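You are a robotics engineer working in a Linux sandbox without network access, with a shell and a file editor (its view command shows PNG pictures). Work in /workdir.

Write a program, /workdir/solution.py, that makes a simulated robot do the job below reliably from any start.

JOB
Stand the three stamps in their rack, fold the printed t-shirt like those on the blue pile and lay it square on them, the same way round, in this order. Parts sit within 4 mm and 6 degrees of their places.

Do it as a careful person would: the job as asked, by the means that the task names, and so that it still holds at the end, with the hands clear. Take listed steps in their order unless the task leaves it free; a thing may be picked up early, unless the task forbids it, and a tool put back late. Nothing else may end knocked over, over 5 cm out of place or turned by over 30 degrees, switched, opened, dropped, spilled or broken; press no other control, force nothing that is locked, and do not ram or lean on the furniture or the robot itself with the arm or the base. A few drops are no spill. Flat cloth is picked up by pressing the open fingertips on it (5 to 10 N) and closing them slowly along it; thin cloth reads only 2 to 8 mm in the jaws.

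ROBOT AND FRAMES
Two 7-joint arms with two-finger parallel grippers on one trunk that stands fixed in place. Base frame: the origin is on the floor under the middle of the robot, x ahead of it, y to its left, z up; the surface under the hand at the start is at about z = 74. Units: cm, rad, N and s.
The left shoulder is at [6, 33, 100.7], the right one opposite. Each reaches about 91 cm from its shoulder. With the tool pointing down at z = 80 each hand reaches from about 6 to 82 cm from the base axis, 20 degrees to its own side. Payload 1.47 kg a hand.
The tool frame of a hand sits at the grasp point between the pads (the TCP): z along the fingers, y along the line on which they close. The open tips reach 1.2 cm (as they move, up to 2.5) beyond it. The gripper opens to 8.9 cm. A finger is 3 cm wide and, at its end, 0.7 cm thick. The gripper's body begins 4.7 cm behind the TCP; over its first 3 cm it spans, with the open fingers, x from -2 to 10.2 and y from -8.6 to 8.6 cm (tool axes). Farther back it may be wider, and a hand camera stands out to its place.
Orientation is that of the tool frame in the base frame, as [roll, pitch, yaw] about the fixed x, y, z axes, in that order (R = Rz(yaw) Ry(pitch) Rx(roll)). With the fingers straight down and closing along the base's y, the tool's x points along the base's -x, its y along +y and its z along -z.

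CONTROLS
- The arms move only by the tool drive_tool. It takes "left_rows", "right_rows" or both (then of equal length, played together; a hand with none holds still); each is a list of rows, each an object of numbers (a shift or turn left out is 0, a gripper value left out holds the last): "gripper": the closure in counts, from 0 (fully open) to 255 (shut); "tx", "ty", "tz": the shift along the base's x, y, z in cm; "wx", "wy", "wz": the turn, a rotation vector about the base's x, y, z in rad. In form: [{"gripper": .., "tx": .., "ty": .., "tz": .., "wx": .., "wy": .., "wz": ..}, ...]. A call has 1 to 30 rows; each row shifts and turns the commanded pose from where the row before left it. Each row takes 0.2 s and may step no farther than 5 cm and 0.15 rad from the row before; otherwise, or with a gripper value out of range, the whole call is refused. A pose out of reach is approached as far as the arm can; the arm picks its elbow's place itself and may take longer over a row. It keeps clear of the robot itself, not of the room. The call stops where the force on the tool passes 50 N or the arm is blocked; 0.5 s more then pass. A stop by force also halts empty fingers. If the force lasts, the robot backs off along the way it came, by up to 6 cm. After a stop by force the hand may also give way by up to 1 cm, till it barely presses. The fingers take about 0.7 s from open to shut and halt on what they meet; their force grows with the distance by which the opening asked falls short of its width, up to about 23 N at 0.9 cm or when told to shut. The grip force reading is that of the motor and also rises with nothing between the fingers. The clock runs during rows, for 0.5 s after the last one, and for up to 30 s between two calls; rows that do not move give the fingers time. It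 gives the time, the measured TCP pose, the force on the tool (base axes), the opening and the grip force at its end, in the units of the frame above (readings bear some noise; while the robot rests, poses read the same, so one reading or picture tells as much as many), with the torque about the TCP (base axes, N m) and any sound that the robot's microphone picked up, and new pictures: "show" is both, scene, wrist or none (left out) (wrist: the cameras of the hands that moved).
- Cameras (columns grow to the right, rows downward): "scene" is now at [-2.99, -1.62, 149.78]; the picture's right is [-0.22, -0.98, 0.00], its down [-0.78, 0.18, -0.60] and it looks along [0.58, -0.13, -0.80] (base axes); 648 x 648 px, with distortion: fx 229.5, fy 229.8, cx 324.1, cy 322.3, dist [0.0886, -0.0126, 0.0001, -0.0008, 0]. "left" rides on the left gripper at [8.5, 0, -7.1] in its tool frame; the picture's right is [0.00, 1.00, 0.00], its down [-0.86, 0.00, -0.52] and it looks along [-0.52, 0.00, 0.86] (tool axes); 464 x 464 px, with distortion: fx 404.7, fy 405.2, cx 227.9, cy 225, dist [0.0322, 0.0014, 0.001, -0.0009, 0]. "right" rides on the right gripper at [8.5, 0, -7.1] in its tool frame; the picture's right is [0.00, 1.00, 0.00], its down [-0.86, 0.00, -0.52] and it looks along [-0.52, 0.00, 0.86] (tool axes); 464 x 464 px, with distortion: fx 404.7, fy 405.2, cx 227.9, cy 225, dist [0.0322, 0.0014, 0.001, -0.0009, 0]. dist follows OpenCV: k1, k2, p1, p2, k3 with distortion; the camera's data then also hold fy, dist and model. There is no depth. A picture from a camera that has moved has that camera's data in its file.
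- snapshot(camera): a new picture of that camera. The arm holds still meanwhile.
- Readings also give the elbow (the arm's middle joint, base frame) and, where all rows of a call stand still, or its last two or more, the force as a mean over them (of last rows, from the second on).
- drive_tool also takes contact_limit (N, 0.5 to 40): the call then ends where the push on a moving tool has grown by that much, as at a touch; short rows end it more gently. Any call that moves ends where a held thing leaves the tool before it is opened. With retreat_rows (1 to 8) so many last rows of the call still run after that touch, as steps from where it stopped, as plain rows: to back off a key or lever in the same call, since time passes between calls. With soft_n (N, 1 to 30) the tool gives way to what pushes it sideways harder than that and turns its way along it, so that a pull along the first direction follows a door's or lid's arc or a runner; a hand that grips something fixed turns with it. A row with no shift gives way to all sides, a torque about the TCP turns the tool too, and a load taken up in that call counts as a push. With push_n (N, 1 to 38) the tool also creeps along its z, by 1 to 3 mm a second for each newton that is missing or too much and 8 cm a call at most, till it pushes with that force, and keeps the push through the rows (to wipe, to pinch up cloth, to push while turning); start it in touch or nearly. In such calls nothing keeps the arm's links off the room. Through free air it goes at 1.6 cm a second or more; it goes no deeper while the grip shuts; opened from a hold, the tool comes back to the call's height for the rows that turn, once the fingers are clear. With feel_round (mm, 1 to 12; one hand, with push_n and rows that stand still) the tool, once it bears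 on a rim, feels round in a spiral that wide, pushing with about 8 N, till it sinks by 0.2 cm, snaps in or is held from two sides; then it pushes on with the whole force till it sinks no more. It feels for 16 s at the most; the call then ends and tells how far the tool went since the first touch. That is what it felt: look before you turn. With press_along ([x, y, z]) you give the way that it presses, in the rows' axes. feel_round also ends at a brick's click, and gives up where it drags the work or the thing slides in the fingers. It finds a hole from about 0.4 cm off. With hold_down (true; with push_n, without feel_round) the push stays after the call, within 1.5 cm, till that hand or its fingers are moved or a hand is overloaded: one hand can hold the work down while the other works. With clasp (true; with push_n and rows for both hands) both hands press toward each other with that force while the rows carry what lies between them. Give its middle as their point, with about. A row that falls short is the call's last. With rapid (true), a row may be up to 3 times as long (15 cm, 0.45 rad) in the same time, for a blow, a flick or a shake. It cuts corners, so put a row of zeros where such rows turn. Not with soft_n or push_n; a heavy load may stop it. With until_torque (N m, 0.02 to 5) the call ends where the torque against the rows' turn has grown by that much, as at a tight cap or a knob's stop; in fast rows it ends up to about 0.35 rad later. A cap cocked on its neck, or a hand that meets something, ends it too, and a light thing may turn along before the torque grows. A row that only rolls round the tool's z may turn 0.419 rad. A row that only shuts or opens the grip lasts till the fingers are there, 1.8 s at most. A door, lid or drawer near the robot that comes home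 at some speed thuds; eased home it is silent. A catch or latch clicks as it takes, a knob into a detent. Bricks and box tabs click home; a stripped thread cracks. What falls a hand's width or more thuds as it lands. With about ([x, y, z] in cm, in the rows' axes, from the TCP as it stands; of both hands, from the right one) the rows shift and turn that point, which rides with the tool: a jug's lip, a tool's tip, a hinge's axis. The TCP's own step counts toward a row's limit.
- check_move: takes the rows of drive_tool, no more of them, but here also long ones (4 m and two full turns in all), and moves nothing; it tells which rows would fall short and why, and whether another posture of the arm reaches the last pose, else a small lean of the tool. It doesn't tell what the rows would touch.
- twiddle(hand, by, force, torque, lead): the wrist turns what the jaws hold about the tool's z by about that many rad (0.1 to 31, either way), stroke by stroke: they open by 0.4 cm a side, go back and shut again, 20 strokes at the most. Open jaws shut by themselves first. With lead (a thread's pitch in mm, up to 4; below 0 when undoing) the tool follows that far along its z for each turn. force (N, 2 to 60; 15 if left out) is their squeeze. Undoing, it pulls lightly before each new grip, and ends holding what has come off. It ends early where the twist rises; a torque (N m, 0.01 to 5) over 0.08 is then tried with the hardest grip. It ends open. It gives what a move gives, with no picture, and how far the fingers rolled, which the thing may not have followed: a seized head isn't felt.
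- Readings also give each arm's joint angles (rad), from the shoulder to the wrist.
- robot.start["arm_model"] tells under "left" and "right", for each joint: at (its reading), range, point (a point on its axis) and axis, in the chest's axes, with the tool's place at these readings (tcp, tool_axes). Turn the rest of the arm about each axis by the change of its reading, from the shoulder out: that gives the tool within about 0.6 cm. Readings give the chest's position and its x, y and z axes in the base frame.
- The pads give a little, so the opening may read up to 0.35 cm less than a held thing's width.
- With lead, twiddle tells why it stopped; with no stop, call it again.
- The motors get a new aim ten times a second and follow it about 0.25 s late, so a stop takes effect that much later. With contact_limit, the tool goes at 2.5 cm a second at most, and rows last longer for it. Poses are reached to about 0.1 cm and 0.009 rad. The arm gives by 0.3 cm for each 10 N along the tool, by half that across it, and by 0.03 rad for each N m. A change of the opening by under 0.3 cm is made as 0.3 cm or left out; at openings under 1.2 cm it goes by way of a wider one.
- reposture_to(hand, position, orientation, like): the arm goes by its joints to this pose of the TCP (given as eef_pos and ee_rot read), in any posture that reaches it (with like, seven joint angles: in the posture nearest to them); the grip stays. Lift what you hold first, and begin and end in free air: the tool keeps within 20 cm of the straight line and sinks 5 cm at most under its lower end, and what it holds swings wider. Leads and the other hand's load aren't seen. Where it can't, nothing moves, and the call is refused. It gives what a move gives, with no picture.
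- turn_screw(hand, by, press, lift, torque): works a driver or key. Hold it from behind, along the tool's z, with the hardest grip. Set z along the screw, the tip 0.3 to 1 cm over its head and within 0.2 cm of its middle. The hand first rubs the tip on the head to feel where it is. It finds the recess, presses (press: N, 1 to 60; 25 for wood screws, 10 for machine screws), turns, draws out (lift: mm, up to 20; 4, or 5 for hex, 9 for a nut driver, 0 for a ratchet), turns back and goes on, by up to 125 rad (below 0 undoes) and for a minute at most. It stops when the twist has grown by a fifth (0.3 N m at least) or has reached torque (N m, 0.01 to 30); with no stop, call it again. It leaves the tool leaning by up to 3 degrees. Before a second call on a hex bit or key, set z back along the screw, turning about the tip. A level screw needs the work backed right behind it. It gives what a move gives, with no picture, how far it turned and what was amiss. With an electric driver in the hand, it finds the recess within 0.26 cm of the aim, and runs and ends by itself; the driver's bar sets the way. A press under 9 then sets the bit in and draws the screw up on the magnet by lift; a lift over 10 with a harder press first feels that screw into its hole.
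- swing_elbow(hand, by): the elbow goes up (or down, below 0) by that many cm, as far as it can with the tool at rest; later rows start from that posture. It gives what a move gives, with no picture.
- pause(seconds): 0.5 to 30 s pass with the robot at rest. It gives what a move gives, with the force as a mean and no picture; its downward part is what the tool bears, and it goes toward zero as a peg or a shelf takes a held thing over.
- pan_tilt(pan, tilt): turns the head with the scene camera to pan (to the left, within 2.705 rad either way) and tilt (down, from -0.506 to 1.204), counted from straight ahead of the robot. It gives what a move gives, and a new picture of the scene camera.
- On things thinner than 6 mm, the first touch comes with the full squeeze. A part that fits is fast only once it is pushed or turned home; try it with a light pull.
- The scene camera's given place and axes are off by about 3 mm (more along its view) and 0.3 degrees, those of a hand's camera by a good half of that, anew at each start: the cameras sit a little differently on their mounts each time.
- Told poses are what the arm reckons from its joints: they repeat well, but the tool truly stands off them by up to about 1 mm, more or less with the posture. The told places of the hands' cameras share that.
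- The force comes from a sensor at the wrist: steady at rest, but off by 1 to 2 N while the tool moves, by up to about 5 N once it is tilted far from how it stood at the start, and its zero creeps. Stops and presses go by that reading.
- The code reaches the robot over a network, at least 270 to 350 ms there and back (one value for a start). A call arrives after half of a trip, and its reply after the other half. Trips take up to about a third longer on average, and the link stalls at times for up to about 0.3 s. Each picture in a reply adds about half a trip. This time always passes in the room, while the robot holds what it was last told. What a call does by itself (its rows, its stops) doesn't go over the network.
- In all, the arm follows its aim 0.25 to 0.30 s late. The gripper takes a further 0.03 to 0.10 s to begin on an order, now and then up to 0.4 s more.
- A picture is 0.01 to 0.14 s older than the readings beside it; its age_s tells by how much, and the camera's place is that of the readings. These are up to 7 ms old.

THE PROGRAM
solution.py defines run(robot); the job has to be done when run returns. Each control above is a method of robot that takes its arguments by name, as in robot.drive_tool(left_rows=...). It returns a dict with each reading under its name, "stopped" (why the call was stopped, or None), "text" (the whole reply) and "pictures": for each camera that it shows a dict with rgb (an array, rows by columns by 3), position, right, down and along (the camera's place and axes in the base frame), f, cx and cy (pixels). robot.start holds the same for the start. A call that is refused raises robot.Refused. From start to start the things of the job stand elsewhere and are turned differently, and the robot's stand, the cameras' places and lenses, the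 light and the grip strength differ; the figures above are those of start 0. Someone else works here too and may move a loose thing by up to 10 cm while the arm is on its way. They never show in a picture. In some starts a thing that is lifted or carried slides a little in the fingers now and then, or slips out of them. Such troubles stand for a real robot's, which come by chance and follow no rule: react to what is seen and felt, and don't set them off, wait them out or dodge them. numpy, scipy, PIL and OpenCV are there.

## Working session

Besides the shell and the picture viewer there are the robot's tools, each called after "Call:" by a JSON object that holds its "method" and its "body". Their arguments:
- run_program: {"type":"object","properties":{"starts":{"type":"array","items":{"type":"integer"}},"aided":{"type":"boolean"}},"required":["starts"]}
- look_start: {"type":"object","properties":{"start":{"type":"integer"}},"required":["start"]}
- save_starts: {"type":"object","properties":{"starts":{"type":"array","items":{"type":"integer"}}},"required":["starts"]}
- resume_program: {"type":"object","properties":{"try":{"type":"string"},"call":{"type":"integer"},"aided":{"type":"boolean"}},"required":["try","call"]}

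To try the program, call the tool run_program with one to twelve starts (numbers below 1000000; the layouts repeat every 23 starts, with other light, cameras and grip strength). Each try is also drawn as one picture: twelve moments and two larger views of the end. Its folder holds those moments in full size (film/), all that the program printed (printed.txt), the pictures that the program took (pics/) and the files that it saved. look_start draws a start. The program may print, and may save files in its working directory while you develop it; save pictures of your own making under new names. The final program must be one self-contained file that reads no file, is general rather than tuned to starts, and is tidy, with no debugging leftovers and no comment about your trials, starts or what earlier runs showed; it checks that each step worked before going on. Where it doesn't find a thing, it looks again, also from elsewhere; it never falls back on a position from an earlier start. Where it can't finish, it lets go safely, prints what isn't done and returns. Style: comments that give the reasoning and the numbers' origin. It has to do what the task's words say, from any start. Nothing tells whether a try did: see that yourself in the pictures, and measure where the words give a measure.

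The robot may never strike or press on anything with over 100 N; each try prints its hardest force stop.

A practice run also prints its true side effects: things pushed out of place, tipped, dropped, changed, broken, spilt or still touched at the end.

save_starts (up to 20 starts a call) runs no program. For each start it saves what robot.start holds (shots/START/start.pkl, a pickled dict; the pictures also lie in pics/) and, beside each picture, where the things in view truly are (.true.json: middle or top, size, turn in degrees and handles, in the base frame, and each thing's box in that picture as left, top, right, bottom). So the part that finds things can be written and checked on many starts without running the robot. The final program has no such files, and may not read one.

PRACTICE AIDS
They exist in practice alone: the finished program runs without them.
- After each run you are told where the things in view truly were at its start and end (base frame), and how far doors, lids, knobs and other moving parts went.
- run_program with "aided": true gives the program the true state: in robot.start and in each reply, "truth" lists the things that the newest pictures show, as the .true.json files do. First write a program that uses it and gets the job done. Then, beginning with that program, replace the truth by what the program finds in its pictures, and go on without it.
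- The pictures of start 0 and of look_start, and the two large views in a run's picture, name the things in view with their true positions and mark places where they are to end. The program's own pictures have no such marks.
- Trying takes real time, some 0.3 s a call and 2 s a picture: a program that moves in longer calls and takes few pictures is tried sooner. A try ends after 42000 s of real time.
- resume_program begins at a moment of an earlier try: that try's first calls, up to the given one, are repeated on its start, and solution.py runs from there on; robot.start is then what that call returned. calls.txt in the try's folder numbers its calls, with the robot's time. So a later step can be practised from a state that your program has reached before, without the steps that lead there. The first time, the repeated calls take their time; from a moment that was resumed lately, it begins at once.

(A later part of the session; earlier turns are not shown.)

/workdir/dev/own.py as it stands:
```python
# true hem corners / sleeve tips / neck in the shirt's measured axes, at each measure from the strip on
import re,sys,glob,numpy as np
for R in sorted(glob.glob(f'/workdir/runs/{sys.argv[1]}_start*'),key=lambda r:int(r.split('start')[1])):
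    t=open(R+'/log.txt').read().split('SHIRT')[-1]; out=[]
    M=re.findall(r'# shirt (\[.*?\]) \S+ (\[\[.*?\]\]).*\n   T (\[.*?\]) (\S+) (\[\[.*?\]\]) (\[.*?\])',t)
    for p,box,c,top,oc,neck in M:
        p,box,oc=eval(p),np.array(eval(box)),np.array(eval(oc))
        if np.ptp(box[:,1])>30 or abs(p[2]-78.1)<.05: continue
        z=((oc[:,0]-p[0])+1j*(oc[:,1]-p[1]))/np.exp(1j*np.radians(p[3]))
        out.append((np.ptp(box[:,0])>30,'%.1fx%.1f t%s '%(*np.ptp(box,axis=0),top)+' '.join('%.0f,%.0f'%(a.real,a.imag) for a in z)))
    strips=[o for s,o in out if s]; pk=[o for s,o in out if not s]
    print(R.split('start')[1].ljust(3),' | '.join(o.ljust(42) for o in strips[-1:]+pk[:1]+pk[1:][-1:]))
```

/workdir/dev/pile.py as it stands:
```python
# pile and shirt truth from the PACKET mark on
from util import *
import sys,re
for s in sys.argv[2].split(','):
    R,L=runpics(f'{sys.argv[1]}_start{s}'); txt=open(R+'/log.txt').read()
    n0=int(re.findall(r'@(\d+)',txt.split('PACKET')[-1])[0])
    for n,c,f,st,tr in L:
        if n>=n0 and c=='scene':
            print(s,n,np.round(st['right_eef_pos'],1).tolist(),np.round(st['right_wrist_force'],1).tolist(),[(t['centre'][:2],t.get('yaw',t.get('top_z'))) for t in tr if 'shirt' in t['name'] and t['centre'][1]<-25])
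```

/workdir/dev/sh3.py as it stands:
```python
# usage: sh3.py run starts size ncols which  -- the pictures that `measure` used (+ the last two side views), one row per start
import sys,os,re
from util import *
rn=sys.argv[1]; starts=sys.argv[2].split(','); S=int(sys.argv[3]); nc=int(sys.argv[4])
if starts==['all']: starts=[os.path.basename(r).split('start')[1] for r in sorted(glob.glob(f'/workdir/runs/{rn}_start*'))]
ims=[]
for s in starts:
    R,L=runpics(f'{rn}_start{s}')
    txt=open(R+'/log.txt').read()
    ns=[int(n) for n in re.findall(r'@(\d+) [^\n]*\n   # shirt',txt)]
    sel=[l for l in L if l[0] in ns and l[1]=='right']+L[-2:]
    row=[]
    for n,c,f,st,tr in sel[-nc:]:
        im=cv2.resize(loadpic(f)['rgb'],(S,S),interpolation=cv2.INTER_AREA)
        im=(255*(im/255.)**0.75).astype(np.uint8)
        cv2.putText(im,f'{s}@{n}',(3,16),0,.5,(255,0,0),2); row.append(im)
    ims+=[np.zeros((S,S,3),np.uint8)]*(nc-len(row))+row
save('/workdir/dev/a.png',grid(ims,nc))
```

Call:
{"method": "run_program", "body": {"starts": [0,1,13,10,14,11,17,15,16,19,20,7], "aided": true}}

```text
start 0: the program ran to its end; ended at 416 s after 163 calls; force stops 0; side effects: none; picture: runs/014_start0/film.png
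truly, at the start (base frame, cm): stamp rack middle [57.5, 13.5, 75.0], turned 180.0 degrees; carved stamp middle [41.9, 6.9, 76.3], turned 143.0 degrees; carved stamp middle [48.8, 26.9, 76.3], turned -168.0 degrees; carved stamp middle [47.8, 16.4, 76.3], turned 112.0 degrees; printed t-shirt middle [60.1, -20.0, 74.2], its own corners (two of the hem, then the upper outer ends) [[37.0, -3.3, 74.2], [37.0, -36.6, 74.2], [71.6, -45.2, 74.3], [71.6, 5.2, 74.3]], the middle of its top edge [80.4, -20.0, 74.2], 100% lying open
truly, at the end (base frame, cm): stamp rack middle [57.0, 13.9, 75.0], turned -180.0 degrees; carved stamp middle [57.1, 7.7, 77.3], turned -179.0 degrees; carved stamp middle [57.1, 20.1, 77.3], turned -180.0 degrees; carved stamp middle [57.1, 13.9, 77.3], turned -180.0 degrees; printed t-shirt middle [53.3, -54.6, 78.6], its own corners (two of the hem, then the upper outer ends) [[55.0, -39.3, 75.7], [61.7, -47.2, 75.7], [57.8, -57.6, 78.3], [59.7, -47.5, 77.9]], the middle of its top edge [64.0, -60.8, 78.3], 34% lying open; folded blue t-shirt middle [54.7, -59.8, 77.1], turned -87.0 degrees; folded blue t-shirt middle [55.7, -60.1, 75.0], turned -94.0 degrees

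start 1: the program ran to its end; ended at 401 s after 152 calls; force stops 0; side effects: none; picture: runs/014_start1/film.png
truly, at the start (base frame, cm): stamp rack middle [43.0, 39.3, 75.0], turned 146.0 degrees; carved stamp middle [45.3, 7.9, 76.3], turned -146.0 degrees; carved stamp middle [48.5, 17.3, 76.3], turned -104.0 degrees; carved stamp middle [62.3, 16.2, 76.3], turned -65.0 degrees; printed t-shirt middle [55.1, -15.0, 74.2], its own corners (two of the hem, then the upper outer ends) [[32.0, 1.7, 74.2], [32.0, -31.6, 74.2], [66.6, -40.2, 74.3], [66.6, 10.2, 74.3]], the middle of its top edge [75.4, -15.0, 74.2], 100% lying open
truly, at the end (base frame, cm): stamp rack middle [42.6, 39.5, 75.0], turned 145.0 degrees; carved stamp middle [39.1, 34.4, 77.3], turned -34.0 degrees; carved stamp middle [46.3, 44.6, 77.3], turned -35.0 degrees; carved stamp middle [42.7, 39.5, 77.3], turned -34.0 degrees; printed t-shirt middle [50.2, -53.6, 79.4], its own corners (two of the hem, then the upper outer ends) [[58.1, -46.7, 79.0], [57.3, -59.9, 78.8], [55.8, -56.5, 78.8], [54.6, -56.3, 79.5]], the middle of its top edge [61.7, -56.3, 78.3], 31% lying open; folded blue t-shirt middle [52.0, -53.0, 77.1], turned -93.0 degrees; folded blue t-shirt middle [53.0, -54.1, 75.0], turned -96.0 degrees

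start 13: the program ran to its end; ended at 395 s after 152 calls; force stops 0; side effects: none; picture: runs/014_start13/film.png
truly, at the start (base frame, cm): stamp rack middle [67.7, 10.6, 75.0], turned -88.0 degrees; carved stamp middle [59.9, 20.1, 76.3], turned -46.0 degrees; carved stamp middle [45.5, -6.5, 76.3], turned 19.0 degrees; carved stamp middle [58.3, -0.7, 76.3], turned -76.0 degrees; printed t-shirt middle [60.1, -30.0, 74.2], its own corners (two of the hem, then the upper outer ends) [[37.0, -13.3, 74.2], [37.0, -46.6, 74.2], [71.6, -55.2, 74.3], [71.6, -4.8, 74.3]], the middle of its top edge [80.4, -30.0, 74.2], 100% lying open
truly, at the end (base frame, cm): stamp rack middle [67.2, 10.9, 75.0], turned -89.0 degrees; carved stamp middle [73.5, 11.0, 77.3], turned -89.0 degrees; carved stamp middle [61.1, 10.7, 77.3], turned 91.0 degrees; carved stamp middle [67.3, 10.9, 77.3], turned -89.0 degrees; printed t-shirt middle [50.8, -72.6, 79.4], its own corners (two of the hem, then the upper outer ends) [[52.9, -62.7, 78.3], [58.7, -74.9, 78.3], [53.9, -67.0, 79.2], [57.0, -73.2, 80.6]], the middle of its top edge [59.0, -68.3, 78.5], 28% lying open; folded blue t-shirt middle [53.5, -72.9, 77.1], turned -55.0 degrees; folded blue t-shirt middle [53.6, -71.8, 75.0], turned -65.0 degrees

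start 10: the program ran to its end; ended at 396 s after 152 calls; force stops 0; side effects: none; picture: runs/014_start10/film.png
truly, at the start (base frame, cm): stamp rack middle [59.4, 32.5, 75.0], turned 93.0 degrees; carved stamp middle [55.1, 8.2, 76.3], turned -180.0 degrees; carved stamp middle [63.7, 22.2, 76.3], turned -40.0 degrees; carved stamp middle [44.8, 16.0, 76.3], turned -17.0 degrees; printed t-shirt middle [60.1, -15.0, 74.2], its own corners (two of the hem, then the upper outer ends) [[37.0, 1.7, 74.2], [37.0, -31.6, 74.2], [71.6, -40.2, 74.3], [71.6, 10.2, 74.3]], the middle of its top edge [80.4, -15.0, 74.2], 100% lying open
truly, at the end (base frame, cm): stamp rack middle [59.1, 32.8, 75.0], turned 92.0 degrees; carved stamp middle [52.9, 32.5, 77.3], turned -87.0 degrees; carved stamp middle [65.4, 32.9, 77.3], turned -88.0 degrees; carved stamp middle [59.2, 32.8, 77.3], turned 92.0 degrees; printed t-shirt middle [48.5, -54.3, 79.4], its own corners (two of the hem, then the upper outer ends) [[56.4, -48.4, 78.3], [55.8, -60.9, 79.0], [55.3, -58.5, 78.9], [52.8, -54.6, 78.6]], the middle of its top edge [60.5, -55.1, 78.3], 31% lying open; folded blue t-shirt middle [50.3, -52.9, 77.1], turned -85.0 degrees; folded blue t-shirt middle [51.6, -53.3, 75.0], turned -88.0 degrees

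start 14: the program ran to its end; ended at 456 s after 170 calls; force stops 0; side effects: none; picture: runs/014_start14/film.png
truly, at the start (base frame, cm): stamp rack middle [62.9, 20.0, 75.0], turned 112.0 degrees; carved stamp middle [47.5, 8.0, 76.3], turned -3.0 degrees; carved stamp middle [64.9, -4.1, 76.3], turned 113.0 degrees; carved stamp middle [54.3, -3.6, 76.3], turned 10.0 degrees; printed t-shirt middle [70.1, -30.0, 74.2], its own corners (two of the hem, then the upper outer ends) [[47.0, -13.3, 74.2], [47.0, -46.6, 74.2], [81.6, -55.2, 74.3], [81.6, -4.8, 74.3]], the middle of its top edge [90.4, -30.0, 74.2], 100% lying open
truly, at the end (base frame, cm): stamp rack middle [62.3, 20.1, 75.0], turned 111.0 degrees; carved stamp middle [56.6, 17.8, 77.3], turned -68.0 degrees; carved stamp middle [68.1, 22.3, 77.3], turned 111.0 degrees; carved stamp middle [62.4, 20.1, 77.3], turned 111.0 degrees; printed t-shirt middle [57.6, -66.9, 79.4], its own corners (two of the hem, then the upper outer ends) [[64.6, -57.9, 78.4], [62.6, -74.1, 78.3], [63.6, -70.6, 79.5], [64.7, -65.9, 78.3]], the middle of its top edge [68.4, -69.0, 78.3], 30% lying open; folded blue t-shirt middle [59.5, -67.7, 77.1], turned -85.0 degrees; folded blue t-shirt middle [60.9, -68.1, 75.0], turned -87.0 degrees

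start 11: the program ran to its end; ended at 471 s after 178 calls; force stops 0; side effects: none; picture: runs/014_start11/film.png
truly, at the start (base frame, cm): stamp rack middle [74.0, 19.0, 75.0], turned 53.0 degrees; carved stamp middle [49.0, -3.5, 76.3], turned -133.0 degrees; carved stamp middle [57.9, 0.8, 76.3], turned 102.0 degrees; carved stamp middle [68.4, -9.0, 76.3], turned 162.0 degrees; printed t-shirt middle [70.1, -30.0, 74.2], its own corners (two of the hem, then the upper outer ends) [[47.0, -13.3, 74.2], [47.0, -46.6, 74.2], [81.6, -55.2, 74.3], [81.6, -4.8, 74.3]], the middle of its top edge [90.4, -30.0, 74.2], 100% lying open
truly, at the end (base frame, cm): stamp rack middle [73.4, 18.9, 75.0], turned 54.0 degrees; carved stamp middle [73.4, 18.7, 77.3], turned -127.0 degrees; carved stamp middle [78.5, 15.2, 77.3], turned 54.0 degrees; carved stamp middle [68.5, 22.5, 77.3], turned -127.0 degrees; printed t-shirt middle [69.4, -70.8, 79.3], its own corners (two of the hem, then the upper outer ends) [[78.2, -64.6, 78.6], [75.6, -79.3, 78.6], [75.1, -74.4, 79.3], [76.1, -70.5, 79.1]], the middle of its top edge [80.9, -73.8, 78.3], 33% lying open; folded blue t-shirt middle [70.0, -69.3, 77.1], turned -94.0 degrees; folded blue t-shirt middle [71.0, -70.4, 75.0], turned -98.0 degrees

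start 17: the program ran to its end; ended at 423 s after 162 calls; force stops 0; side effects: none; picture: runs/014_start17/film.png
truly, at the start (base frame, cm): stamp rack middle [64.4, 28.6, 75.0], turned -5.0 degrees; carved stamp middle [55.9, 32.5, 76.3], turned -2.0 degrees; carved stamp middle [42.4, 20.5, 76.3], turned 58.0 degrees; carved stamp middle [54.0, 17.4, 76.3], turned 122.0 degrees; printed t-shirt middle [65.1, -10.0, 74.2], its own corners (two of the hem, then the upper outer ends) [[42.0, 6.7, 74.2], [42.0, -26.6, 74.2], [76.6, -35.2, 74.3], [76.6, 15.2, 74.3]], the middle of its top edge [85.4, -10.0, 74.2], 100% lying open
truly, at the end (base frame, cm): stamp rack middle [63.7, 28.3, 75.0], turned -6.0 degrees; carved stamp middle [63.2, 22.1, 77.3], turned -4.0 degrees; carved stamp middle [63.8, 28.3, 77.3], turned -5.0 degrees; carved stamp middle [64.4, 34.5, 77.3], turned 174.0 degrees; printed t-shirt middle [54.8, -43.0, 78.5], its own corners (two of the hem, then the upper outer ends) [[51.4, -25.6, 74.9], [58.7, -34.4, 74.4], [59.3, -48.1, 78.3], [60.0, -35.0, 75.9]], the middle of its top edge [66.5, -47.6, 78.3], 36% lying open; folded blue t-shirt middle [56.6, -46.6, 77.1], turned -79.0 degrees; folded blue t-shirt middle [58.0, -46.5, 75.0], turned -82.0 degrees

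start 15: the program ran to its end; ended at 421 s after 163 calls; force stops 0; side effects: none; picture: runs/014_start15/film.png
truly, at the start (base frame, cm): stamp rack middle [61.3, 36.8, 75.0], turned -164.0 degrees; carved stamp middle [40.1, 34.1, 76.3], turned -171.0 degrees; carved stamp middle [52.4, 12.5, 76.3], turned -74.0 degrees; carved stamp middle [33.6, 12.1, 76.3], turned -55.0 degrees; printed t-shirt middle [55.1, -10.0, 74.2], its own corners (two of the hem, then the upper outer ends) [[32.0, 6.7, 74.2], [32.0, -26.6, 74.2], [66.6, -35.2, 74.3], [66.6, 15.2, 74.3]], the middle of its top edge [75.4, -10.0, 74.2], 100% lying open
truly, at the end (base frame, cm): stamp rack middle [60.7, 37.1, 75.0], turned -164.0 degrees; carved stamp middle [59.1, 43.0, 77.3], turned -165.0 degrees; carved stamp middle [60.7, 37.0, 77.3], turned 16.0 degrees; carved stamp middle [62.5, 31.1, 77.3], turned 17.0 degrees; printed t-shirt middle [42.3, -45.7, 78.4], its own corners (two of the hem, then the upper outer ends) [[42.1, -30.0, 75.4], [46.9, -38.4, 75.0], [48.9, -53.8, 78.3], [46.2, -35.5, 77.1]], the middle of its top edge [53.3, -48.2, 78.3], 34% lying open; folded blue t-shirt middle [44.6, -49.4, 77.1], turned -74.0 degrees

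start 16: the program ran to its end; ended at 430 s after 163 calls; force stops 0; side effects: none; picture: runs/014_start16/film.png
truly, at the start (base frame, cm): stamp rack middle [68.9, 18.3, 75.0], turned 54.0 degrees; carved stamp middle [49.3, 23.2, 76.3], turned 99.0 degrees; carved stamp middle [41.3, 29.0, 76.3], turned 113.0 degrees; carved stamp middle [42.4, 15.2, 76.3], turned -172.0 degrees; printed t-shirt middle [60.1, -20.0, 74.2], its own corners (two of the hem, then the upper outer ends) [[37.0, -3.3, 74.2], [37.0, -36.6, 74.2], [71.6, -45.2, 74.3], [71.6, 5.2, 74.3]], the middle of its top edge [80.4, -20.0, 74.2], 100% lying open
truly, at the end (base frame, cm): stamp rack middle [68.4, 18.3, 75.0], turned 54.0 degrees; carved stamp middle [73.4, 14.7, 77.3], turned 54.0 degrees; carved stamp middle [68.4, 18.3, 77.3], turned 53.0 degrees; carved stamp middle [63.5, 22.0, 77.3], turned -127.0 degrees; printed t-shirt middle [48.2, -54.6, 78.4], its own corners (two of the hem, then the upper outer ends) [[46.6, -38.7, 74.7], [52.6, -47.7, 74.8], [51.7, -56.7, 78.3], [49.6, -50.3, 76.1]], the middle of its top edge [56.9, -55.0, 78.3], 29% lying open; folded blue t-shirt middle [50.6, -62.2, 77.1], turned -68.0 degrees; folded blue t-shirt middle [51.5, -61.1, 75.0], turned -75.0 degrees

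start 19: the program ran to its end; ended at 462 s after 170 calls; force stops 0; side effects: none; picture: runs/014_start19/film.png
truly, at the start (base frame, cm): stamp rack middle [60.5, 28.7, 75.0], turned 131.0 degrees; carved stamp middle [49.3, 2.3, 76.3], turned 140.0 degrees; carved stamp middle [71.6, 10.0, 76.3], turned -158.0 degrees; carved stamp middle [67.9, -2.6, 76.3], turned 103.0 degrees; printed t-shirt middle [70.1, -25.0, 74.2], its own corners (two of the hem, then the upper outer ends) [[47.0, -8.3, 74.2], [47.0, -41.6, 74.2], [81.6, -50.2, 74.3], [81.6, 0.2, 74.3]], the middle of its top edge [90.4, -25.0, 74.2], 100% lying open
truly, at the end (base frame, cm): stamp rack middle [59.7, 28.6, 75.0], turned 131.0 degrees; carved stamp middle [59.8, 28.6, 77.3], turned 131.0 degrees; carved stamp middle [55.1, 24.5, 77.3], turned 131.0 degrees; carved stamp middle [64.6, 32.7, 77.3], turned 130.0 degrees; printed t-shirt middle [66.4, -65.5, 79.1], its own corners (two of the hem, then the upper outer ends) [[76.1, -59.3, 76.6], [69.5, -73.7, 78.3], [71.5, -69.8, 78.9], [73.2, -64.9, 78.2]], the middle of its top edge [77.3, -69.6, 78.3], 32% lying open; folded blue t-shirt middle [67.4, -68.1, 77.1], turned -95.0 degrees; folded blue t-shirt middle [68.5, -67.0, 75.0], turned -104.0 degrees

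start 20: the program ran to its end; ended at 512 s after 186 calls; force stops 0; side effects: none; picture: runs/014_start20/film.png
truly, at the start (base frame, cm): stamp rack middle [65.5, 32.0, 75.0], turned 27.0 degrees; carved stamp middle [38.5, 33.8, 76.3], turned 22.0 degrees; carved stamp middle [53.2, 17.2, 76.3], turned -131.0 degrees; carved stamp middle [42.7, 10.9, 76.3], turned -99.0 degrees; printed t-shirt middle [60.1, -10.0, 74.2], its own corners (two of the hem, then the upper outer ends) [[37.0, 6.7, 74.2], [37.0, -26.6, 74.2], [71.6, -35.2, 74.3], [71.6, 15.2, 74.3]], the middle of its top edge [80.4, -10.0, 74.2], 100% lying open
truly, at the end (base frame, cm): stamp rack middle [65.1, 32.1, 75.0], turned 27.0 degrees; carved stamp middle [62.4, 37.7, 77.3], turned 27.0 degrees; carved stamp middle [65.2, 32.0, 77.3], turned -153.0 degrees; carved stamp middle [68.1, 26.5, 77.3], turned -153.0 degrees; printed t-shirt middle [61.0, -50.4, 79.5], its own corners (two of the hem, then the upper outer ends) [[70.2, -43.5, 78.3], [64.7, -57.8, 78.4], [68.0, -52.4, 78.3], [67.7, -52.8, 78.9]], the middle of its top edge [71.3, -54.3, 78.3], 33% lying open; folded blue t-shirt middle [62.3, -48.4, 77.1], turned -104.0 degrees; folded blue t-shirt middle [63.0, -49.6, 75.0], turned -106.0 degrees

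start 7: the program ran to its end; ended at 392 s after 152 calls; force stops 0; side effects: none; picture: runs/014_start7/film.png
truly, at the start (base frame, cm): stamp rack middle [54.9, 11.7, 75.0], turned -85.0 degrees; carved stamp middle [38.0, 11.6, 76.3], turned -103.0 degrees; carved stamp middle [40.2, -4.3, 76.3], turned 2.0 degrees; carved stamp middle [51.1, -10.3, 76.3], turned -4.0 degrees; printed t-shirt middle [60.1, -30.0, 74.2], its own corners (two of the hem, then the upper outer ends) [[37.0, -13.3, 74.2], [37.0, -46.6, 74.2], [71.6, -55.2, 74.3], [71.6, -4.8, 74.3]], the middle of its top edge [80.4, -30.0, 74.2], 100% lying open
truly, at the end (base frame, cm): stamp rack middle [54.2, 12.1, 75.0], turned -86.0 degrees; carved stamp middle [60.4, 12.5, 77.3], turned -86.0 degrees; carved stamp middle [48.0, 11.6, 77.3], turned 95.0 degrees; carved stamp middle [54.2, 12.0, 77.3], turned 95.0 degrees; printed t-shirt middle [53.1, -63.4, 78.3], its own corners (two of the hem, then the upper outer ends) [[59.5, -48.5, 75.0], [59.3, -58.7, 75.3], [56.5, -74.3, 78.3], [60.5, -54.9, 75.6]], the middle of its top edge [62.4, -69.2, 78.3], 35% lying open; folded blue t-shirt middle [53.8, -68.2, 77.1], turned -92.0 degrees; folded blue t-shirt middle [54.7, -68.3, 75.0], turned -102.0 degrees
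```

```bash
cd /workdir/dev; python own.py 014; python ev.py 014 300 | grep -E "fall|slid|STOP|TROU|LEFT"; grep -h strange ../runs/014_start*/log.txt | awk '{print $3}' | sort -n | tail -8 | tr '\n' ' '; sed -i 's/^    sel=\[l for l in L if l\[0\] in ns and l\[1\]==.right.\]+L\[-2:\]/    sel=[l for l in L if l[0] in ns and l[1]=="right"]+L[-2:]/' sh3.py; python sh3.py 014 0,1,13,10,14,11 300 6
```

```text
0   43.9x19.2 t76.1 -27,3 -27,-5 6,5 6,-4      | 22.7x20.5 t77.4 10,4 11,-5 9,-2 9,-1       | 22.8x20.6 t77.6 10,4 11,-5 8,-1 9,-0      
1   43.8x19.3 t76.5 -27,4 -27,-4 5,2 6,-4      | 24.0x20.2 t77.3 10,6 10,-5 8,-2 7,-3       | 23.1x21.5 t82.6 10,8 9,-5 8,-2 6,-2       
7   43.6x21.4 t76.3 -28,5 -27,-7 6,1 7,-5      | 23.3x24.3 t78.0 11,4 9,-9 10,-5 8,-2       | 23.4x24.2 t78.0 11,5 8,-8 10,-5 8,-1      
10  43.6x19.8 t76.2 -27,4 -27,-5 6,2 7,-4      | 23.6x20.3 t77.5 10,4 9,-7 8,-4 7,-1        | 23.2x21.3 t82.2 10,5 9,-7 9,-5 7,-1       
11  43.4x19.7 t76.5 -28,4 -27,-7 6,1 7,-5      | 23.3x20.1 t77.7 9,5 9,-7 9,-2 9,0          | 22.6x22.4 t82.3 10,8 10,-7 8,-2 9,2       
13  43.8x19.6 t76.2 -27,3 -27,-6 6,5 7,-6      | 23.0x20.0 t77.5 10,4 6,-7 8,2 8,-4         | 22.3x21.2 t82.0 9,8 8,-6 8,4 7,-3         
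14  43.5x19.0 t76.7 -27,3 -27,-5 6,1 7,-5      | 23.6x20.1 t78.0 9,3 4,-6 7,-4 8,-4         | 22.4x21.3 t82.3 10,8 6,-7 7,-4 9,0        
15  44.2x20.8 t76.1 -28,5 -28,-6 6,2 7,-3      | 22.3x24.0 t77.9 10,6 10,-6 9,-1 9,0        | 22.6x24.0 t77.9 11,7 10,-6 9,-1 9,1       
16  43.5x18.6 t76.9 -27,5 -27,-5 6,3 6,-3      | 23.3x19.7 t77.6 10,4 10,-6 9,-2 7,-3       | 23.5x19.5 t77.3 9,4 10,-6 8,-2 6,-3       
17  31.6x22.4 t81.9 23,-4 12,-9 -1,-7 12,-10   | 24.1x20.9 t77.6 10,8 9,-6 8,-3 8,-4        | 24.1x21.2 t77.5 10,8 8,-6 8,-3 7,-5       
19  43.9x19.4 t76.2 -27,4 -28,-4 6,2 7,-5      | 23.3x22.0 t78.0 11,6 6,-5 8,-3 10,0        | 22.7x22.7 t82.4 10,9 7,-6 8,-2 9,3        
20  43.8x17.9 t77.4 -27,2 -28,-5 5,4 8,-2      | 23.1x22.8 t78.2 11,8 6,-4 11,-1 11,-2      | 23.1x23.9 t82.4 10,9 8,-6 10,0 10,-0      
17: |@6 h.13.11.21 onrack(0.0) sp(0.85,0.73) dn(0.01) onrack(0.0) sp(0.88,0.7) dn(0.04) |@34 h.75.78.57 onrack(0.0) sp(0.84,0.72) slid(-18.0) dn(-0.08) |@48 h.74.57.46 onrack(0.0)
20: |@6 h.21.14.25 onrack(0.0) sp(0.81,0.71) slid(-6.0) onrack(0.19) sp(0.83,0.72) slid(-2.0) dn(-0.07) onrack(0.0) sp(0.85,0.73) slid(-10.0) onrack(0.09) sp(0.86,0.73) dn(-0.04) |@66 h.58.64.58 onrack(0.0) sp(0.84,0.74) dn(0.01) |@80 h.65.62.65 onrack(0.0)
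294.5 310.5 333.0 339.0 368.75 373.5 394.5 444.0 
```

View /workdir/dev/a.png

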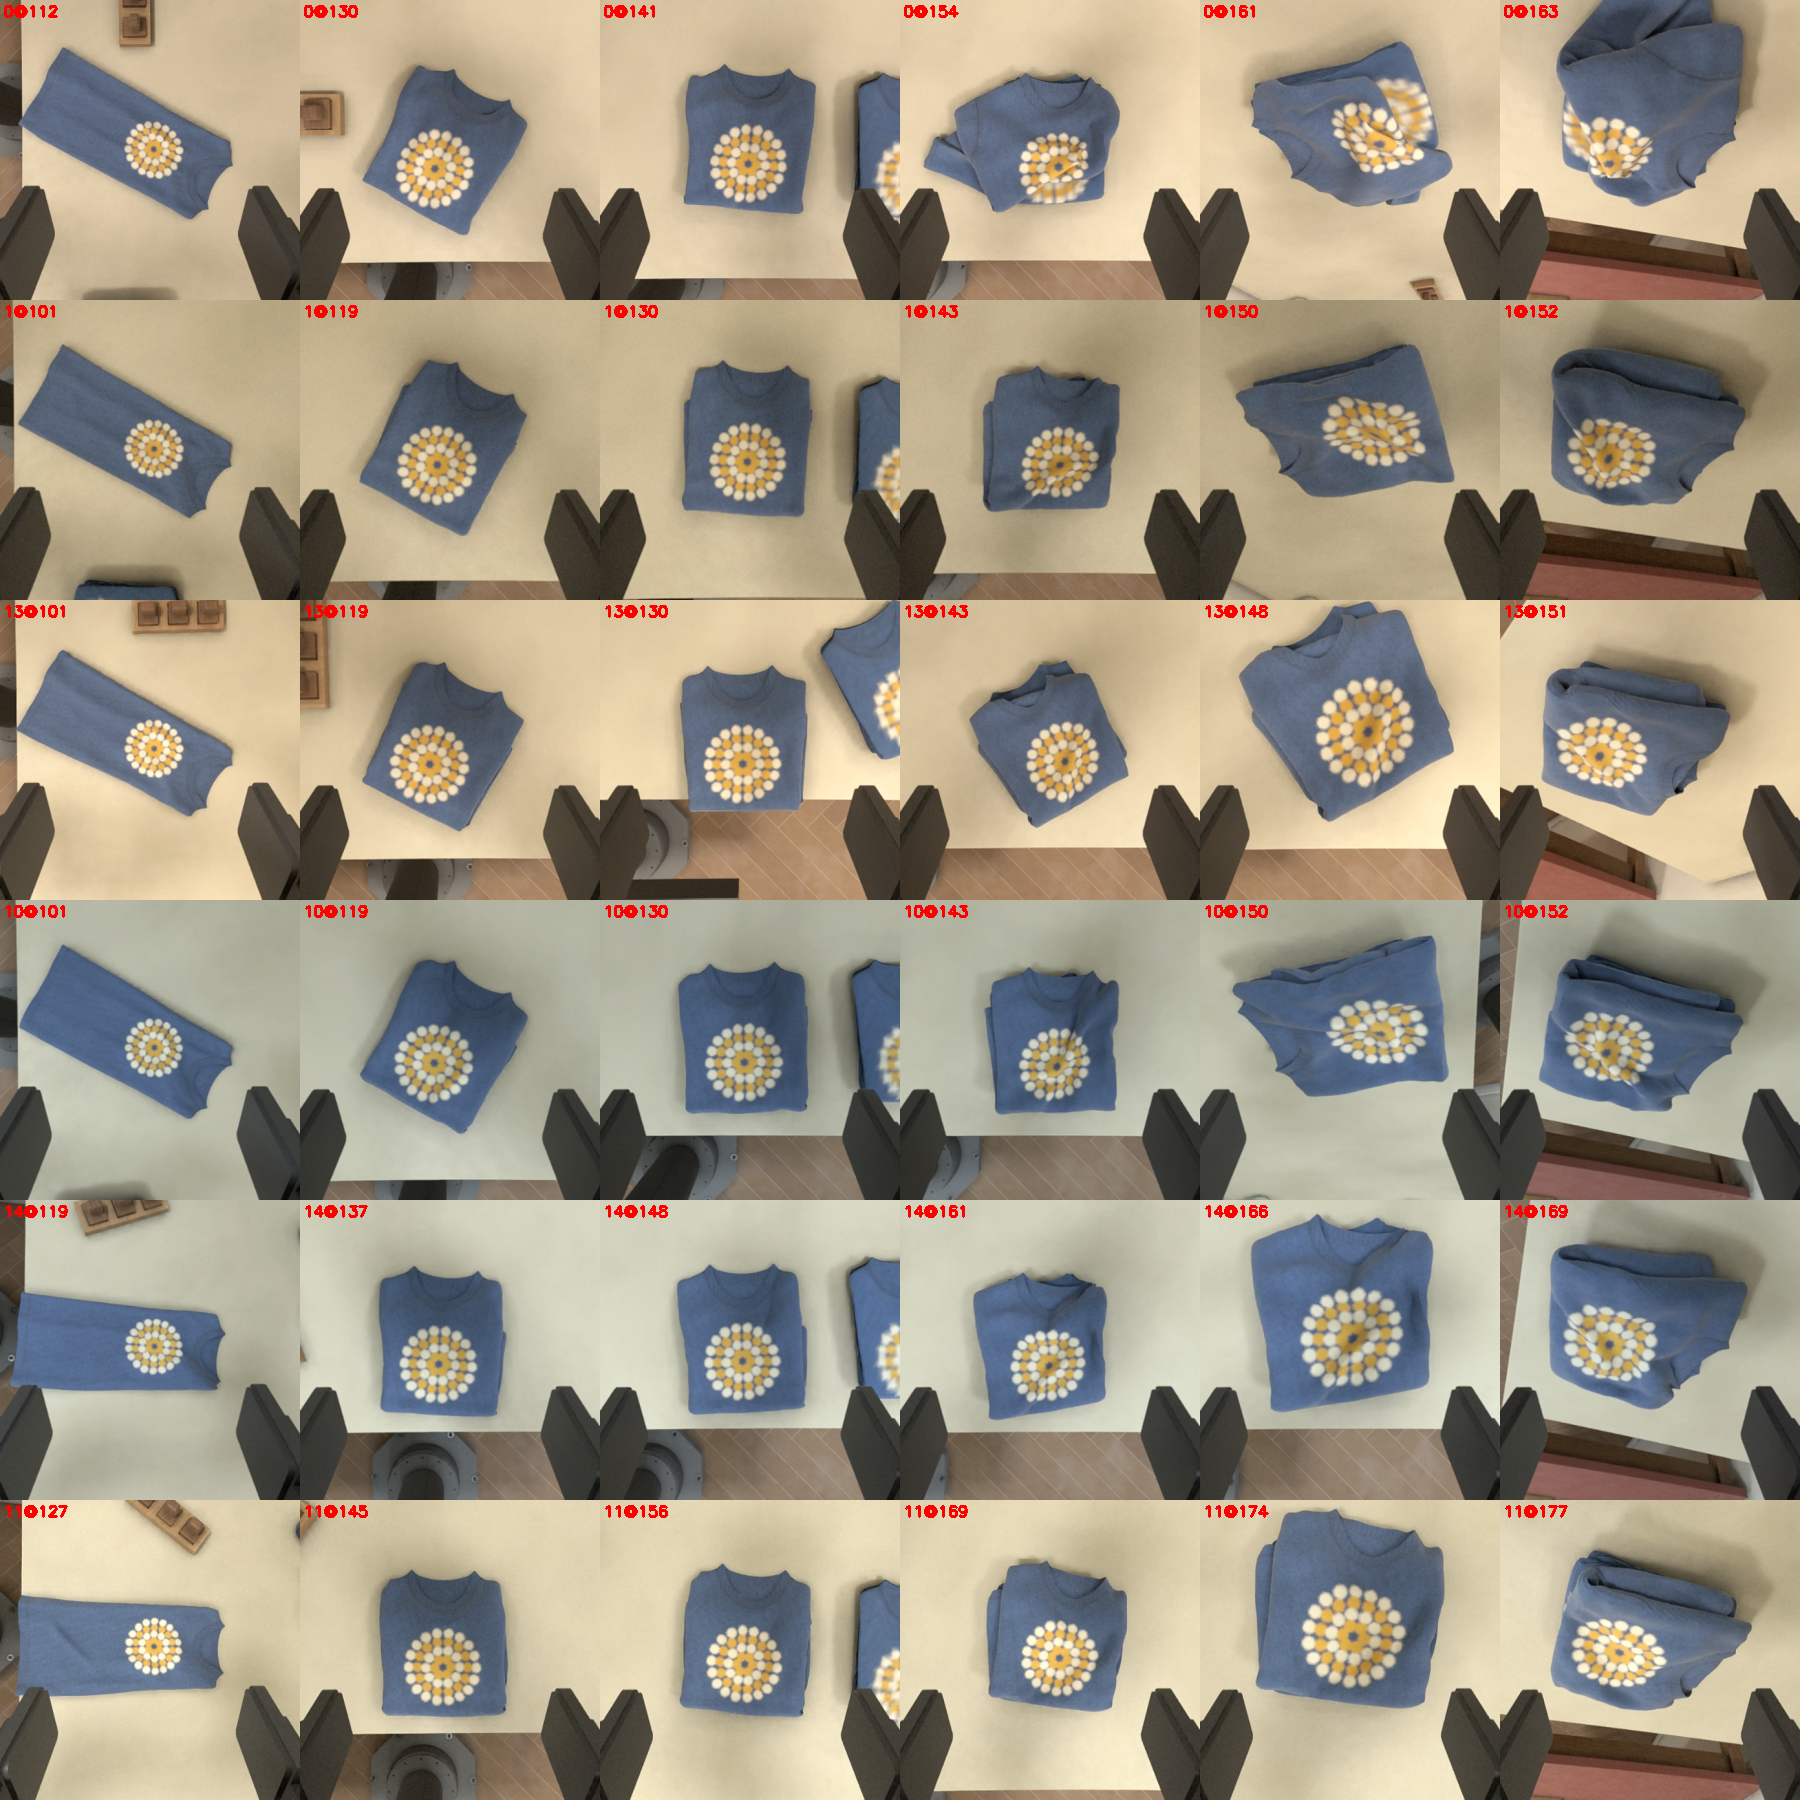

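```bash
cd /workdir/dev; python sh3.py 014 17,15,16,19,20,7 260 6; for s in 0 1 13 10 14 11 17 15 16 19 20 7; do echo -n "$s: "; sed -n '/PACKET/,$p' ../runs/014_start$s/log.txt | grep -oE "w0\.[0-9]+|w1\.[0-4][0-9]*|beside.*" | tr '\n' ' '; grep strange ../runs/014_start$s/log.txt | awk '{printf "%d ",$3}'; echo; done
```

```text
0: beside [0.18, 26.14, -2.9] -3.25 w0.73 w0.63 w0.63 w0.63 w0.63 10 0 0 0 0 0 0 
1: beside [-0.01, 26.16, -2.9] 0.5 w0.59 w0.59 w0.59 w0.59 w0.59 162 0 279 236 0 31 0 
13: beside [2.08, 25.79, -2.9] -25.0 w0.77 w0.67 w0.67 w0.67 w0.67 9 2 0 3 4 3 0 
10: beside [0.14, 26.33, -2.9] -1.25 w0.72 w0.64 w0.64 w0.64 w0.64 11 0 0 0 0 0 0 
14: beside [0.37, 26.3, -2.9] 0.25 w0.61 w0.44 w0.44 w0.44 w0.44 16 6 10 0 0 0 0 4 1 
11: beside [-0.23, 26.19, -2.9] 0.5 w0.65 w0.65 w0.65 w0.65 w0.65 11 0 0 0 0 0 0 0 0 0 
17: beside [0.38, 26.26, -2.9] -2.25 w0.65 w0.43 w0.43 w0.43 w0.43 13 0 0 0 0 0 0 0 
15: beside [0.62, 26.06, -2.9] -7.5 w0.69 w0.64 w0.64 w0.64 w0.64 73 0 294 37 0 244 0 
16: beside [0.85, 26.61, -2.9] -11.25 w0.25 w0.19 w0.19 w0.19 w0.19 11 0 0 0 0 0 0 
19: beside [-0.36, 26.31, -2.9] 1.75 w0.76 w0.65 w0.65 w0.65 w0.61 14 4 5 0 0 0 0 0 0 
20: beside [-0.21, 26.29, -2.9] 0.5 w0.84 w0.76 w0.76 w0.76 w0.76 310 195 333 368 230 444 0 
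7: beside [-0.29, 26.67, -2.9] -0.75 w0.34 w0.34 w0.34 w0.34 w0.34 394 170 267 339 170 373 0 
```

View /workdir/dev/a.png

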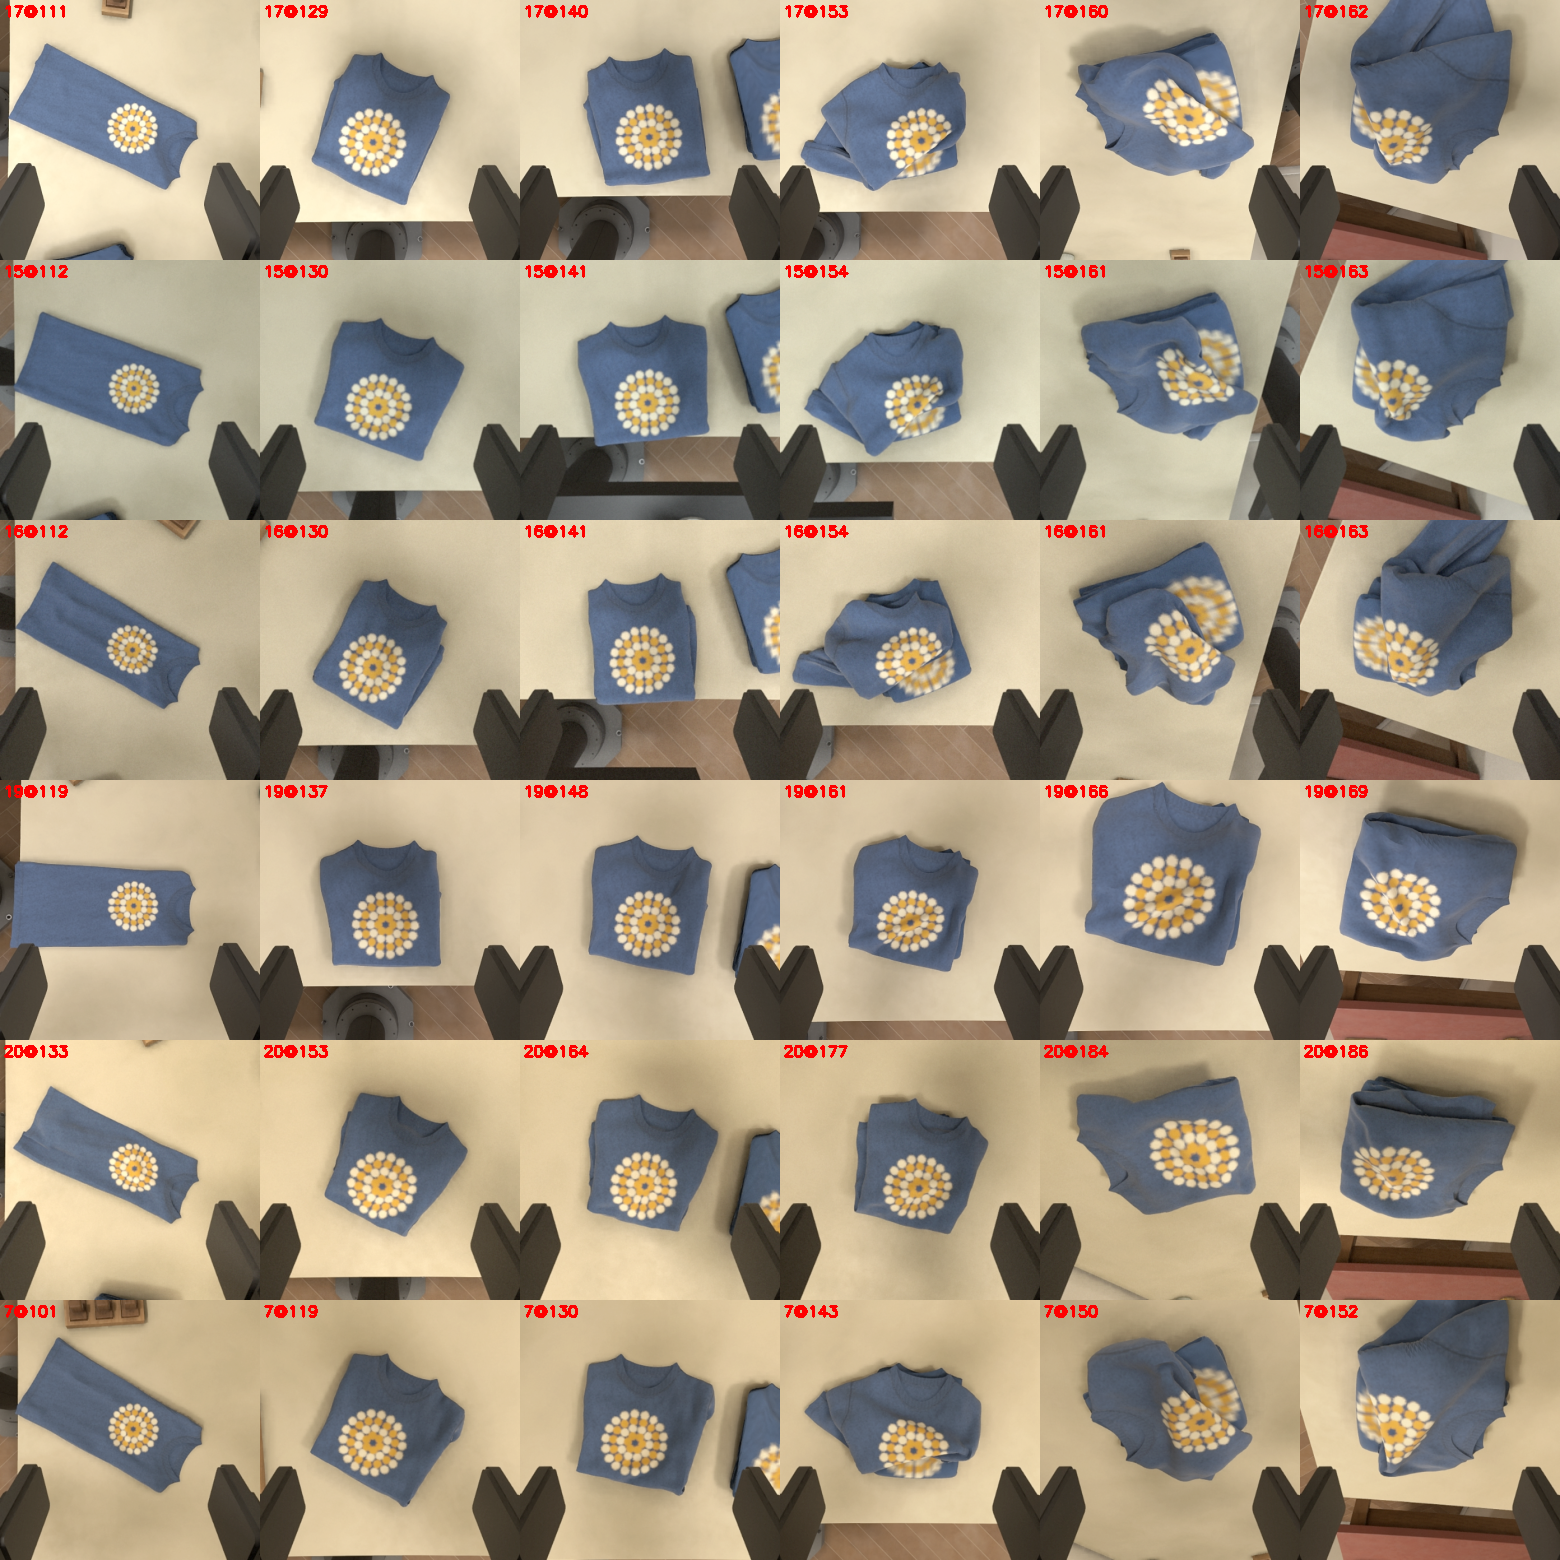

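```bash
cd /workdir/dev; cat e6.py; python sh2.py 014 10,11,0 sr -16:-6 190 10; python pile.py 014 10,11,20 | cut -c1-170; grep -n "" ../runs/014_start10/calls.txt | sed -n 126,136p | cut -c1-120; sed -n '/PACKET/,$p' ../runs/014_start10/log.txt | grep ^@ | cut -c1-60 | head -16
```

```text
def run(robot):
    robot=Spy(robot)
    arms=Arms(robot)
    for h in HANDS: arms.park(h)
    arms.reading=robot.pan_tilt(pan=-0.3,tilt=0.93)
    t=max((t for t in robot.truth if t['name'].startswith('folded')),key=lambda t:t['centre'][2]); print(t)
    pile=Place(*t['centre'][:2],74,t['yaw']+90)
    rot=tool(pile.yaw+180)
    arms.travel('right',tips_at(pile.to_base((0,0,16)),rot,0))
    for x,y in ((0,0),(0,7.5),(-9,0),(9,5)):
        arms.move('right',tips_at(pile.to_base((x,y,5.5)),rot,0))
        arms.move('right',tips_at(pile.to_base((x,y,3)),rot,0,0.2),contact_limit=3)
        note('top',x,y,arms.pose('right').pos[2]-2.4)
        arms.move('right',tips_at(pile.to_base((x,y,6)),rot,0))
    rot=tool(pile.yaw+90)
    arms.travel('right',tips_at(pile.to_base((0,-14,16)),rot,8.9))
    arms.move('right',tips_at(pile.to_base((0,-14,0.6)),rot,8.9,2),show='wrist')
    arms.move('right',tips_at(pile.to_base((0,-9,0.6)),rot,8.9,0.3),contact_limit=10,show='both')
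    print([(t['centre'],t['yaw']) for t in robot.truth if t['name'].startswith('folded')])
    arms.move('right',tips_at(pile.to_base((0,-14,0.6)),rot,8.9,2))
    side_views(arms,pile._replace(z=77).shifted([-4,0,0]),(70,180,290))
30
10 126 [53.2, -10.6, 76.9] [0.3, 0.2, 0.6] [([50.3, -52.8], -85.0), ([51.6, -53.3], -88.0)]
10 133 [47.8, -35.1, 77.7] [0.5, 0.4, 1.5] [([47.1, -26.8], 77.5), ([50.3, -52.8], -85.0), ([51.6, -53.3], -88.0)]
10 135 [48.0, -40.3, 86.8] [0.0, 0.6, -0.5] [([47.5, -37.7], 87.0), ([50.3, -52.8], -85.0), ([51.6, -53.3], -88.0)]
10 136 [48.7, -48.3, 89.2] [0.3, 0.6, -1.0] [([48.0, -45.1], 89.4), ([50.3, -52.8], -85.0), ([51.6, -53.3], -88.0)]
10 137 [49.2, -57.3, 89.2] [0.6, 0.9, -0.1] [([48.6, -53.2], 89.4), ([50.3, -52.9], -85.0), ([51.6, -53.3], -88.0)]
10 138 [49.5, -60.6, 82.4] [0.0, -0.7, 2.1] [([48.5, -54.2], 82.5), ([50.3, -52.9], -85.0), ([51.6, -53.3], -88.0)]
10 139 [49.6, -62.6, 87.5] [0.0, 0.4, 0.0] [([48.5, -54.3], 82.2), ([50.3, -52.9], -85.0), ([51.6, -53.3], -88.0)]
11 152 [56.8, -13.1, 77.0] [0.4, 0.2, 0.4] []
11 159 [70.2, -51.9, 77.7] [0.4, 0.2, 1.1] [([70.7, -42.9], 77.7), ([70.0, -69.1], -95.0), ([71.0, -70.4], -98.0)]
11 161 [69.7, -57.3, 86.7] [0.5, 0.1, -0.2] [([70.3, -53.6], 86.7), ([70.0, -69.1], -95.0), ([71.0, -70.4], -98.0)]
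11 162 [69.2, -65.1, 87.4] [0.5, 0.6, -0.5] [([69.9, -59.9], 87.4), ([70.0, -69.1], -95.0), ([71.0, -70.4], -98.0)]
11 163 [68.0, -76.0, 87.4] [0.3, 0.5, 0.0] [([69.4, -70.1], 87.6), ([70.0, -69.3], -94.0), ([71.0, -70.4], -98.0)]
11 164 [67.9, -76.4, 82.3] [0.3, 0.1, 1.6] [([69.4, -70.4], 82.6), ([70.0, -69.3], -94.0), ([71.0, -70.4], -98.0)]
11 165 [67.1, -80.5, 87.3] [0.3, 0.1, 0.1] [([69.4, -70.8], 82.3), ([70.0, -69.3], -94.0), ([71.0, -70.4], -98.0)]
20 160 [52.4, -7.1, 76.9] [0.0, 0.0, 0.9] [([62.3, -48.4], -104.0), ([63.0, -49.6], -106.0)]
20 167 [65.6, -31.4, 77.3] [-0.3, 0.0, 1.4] [([62.3, -48.4], -104.0), ([63.0, -49.6], -106.0)]
20 169 [64.0, -37.1, 86.9] [0.4, -0.2, -0.9] [([64.6, -34.4], 88.0), ([62.3, -48.4], -104.0), ([63.0, -49.6], -106.0)]
20 170 [62.4, -44.7, 88.4] [0.5, 0.3, -0.6] [([63.4, -40.9], 89.5), ([62.3, -48.4], -104.0), ([63.0, -49.6], -106.0)]
20 171 [60.1, -53.4, 88.4] [0.3, 0.3, -0.6] [([61.3, -49.0], 89.4), ([62.3, -48.4], -104.0), ([63.0, -49.6], -106.0)]
20 172 [59.4, -55.8, 82.5] [0.0, -0.4, 0.9] [([61.1, -49.8], 83.5), ([62.3, -48.4], -104.0), ([63.0, -49.6], -106.0)]
20 173 [58.3, -59.6, 87.4] [0.0, 0.0, -0.3] [([61.0, -50.4], 82.4), ([62.3, -48.4], -104.0), ([63.0, -49.6], -106.0)]
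126:126 332.2 s drive_tool
127:127 336.7 s drive_tool
128:128 338.5 s drive_tool
129:129 341.1 s reposture_to
130:130 341.5 s snapshot
131:131 344.5 s reposture_to
132:132 347.0 s drive_tool
133:133 349.0 s drive_tool
134:134 358.4 s drive_tool
135:135 361.3 s drive_tool
136:136 363.8 s drive_tool
@125 [330|1800] repos r:[53.32, -10.64, 88.58] F[1.0, 0.3, 0
@126 [332|1817] drive r:[53.21, -10.65, 76.88] F[0.3, 0.2, 0
@127 [337|1943] drive r:[47.93, -29.86, 76.11] F[0.7, 1.8, 3
@128 [338|1979] drive r:[47.91, -29.82, 89.88] F[-0.1, 0.4, 
@129 [341|1981] repos r:[44.06, -26.81, 107.58] F[0.3, 0.8, 
@130 snapshot right 
@131 [344|1984] repos r:[47.93, -35.07, 89.51] F[0.2, 0.3, 0
@132 [347|1986] drive r:[47.9, -35.2, 89.39] F[0.3, 0.4, 0.2
@133 [349|2006] drive r:[47.82, -35.14, 77.71] F[0.5, 0.4, 1
@134 [358|2343] drive r:[47.98, -35.09, 77.41] F[0.2, 0.8, 6
@135 [361|2443] drive r:[47.98, -40.27, 86.8] F[0.0, 0.6, -0
@136 [364|2526] drive r:[48.68, -48.34, 89.19] F[0.3, 0.6, -
@137 [366|2615] drive r:[49.21, -57.32, 89.19] F[0.6, 0.9, -
@138 [369|2720] drive r:[49.47, -60.65, 82.37] F[0.0, -0.7, 
@139 [372|2802] drive r:[49.62, -62.64, 87.47] F[0.0, 0.4, 0
@140 [374|2803] drive r:[49.65, -62.61, 87.44] F[0.0, 0.1, 0
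```

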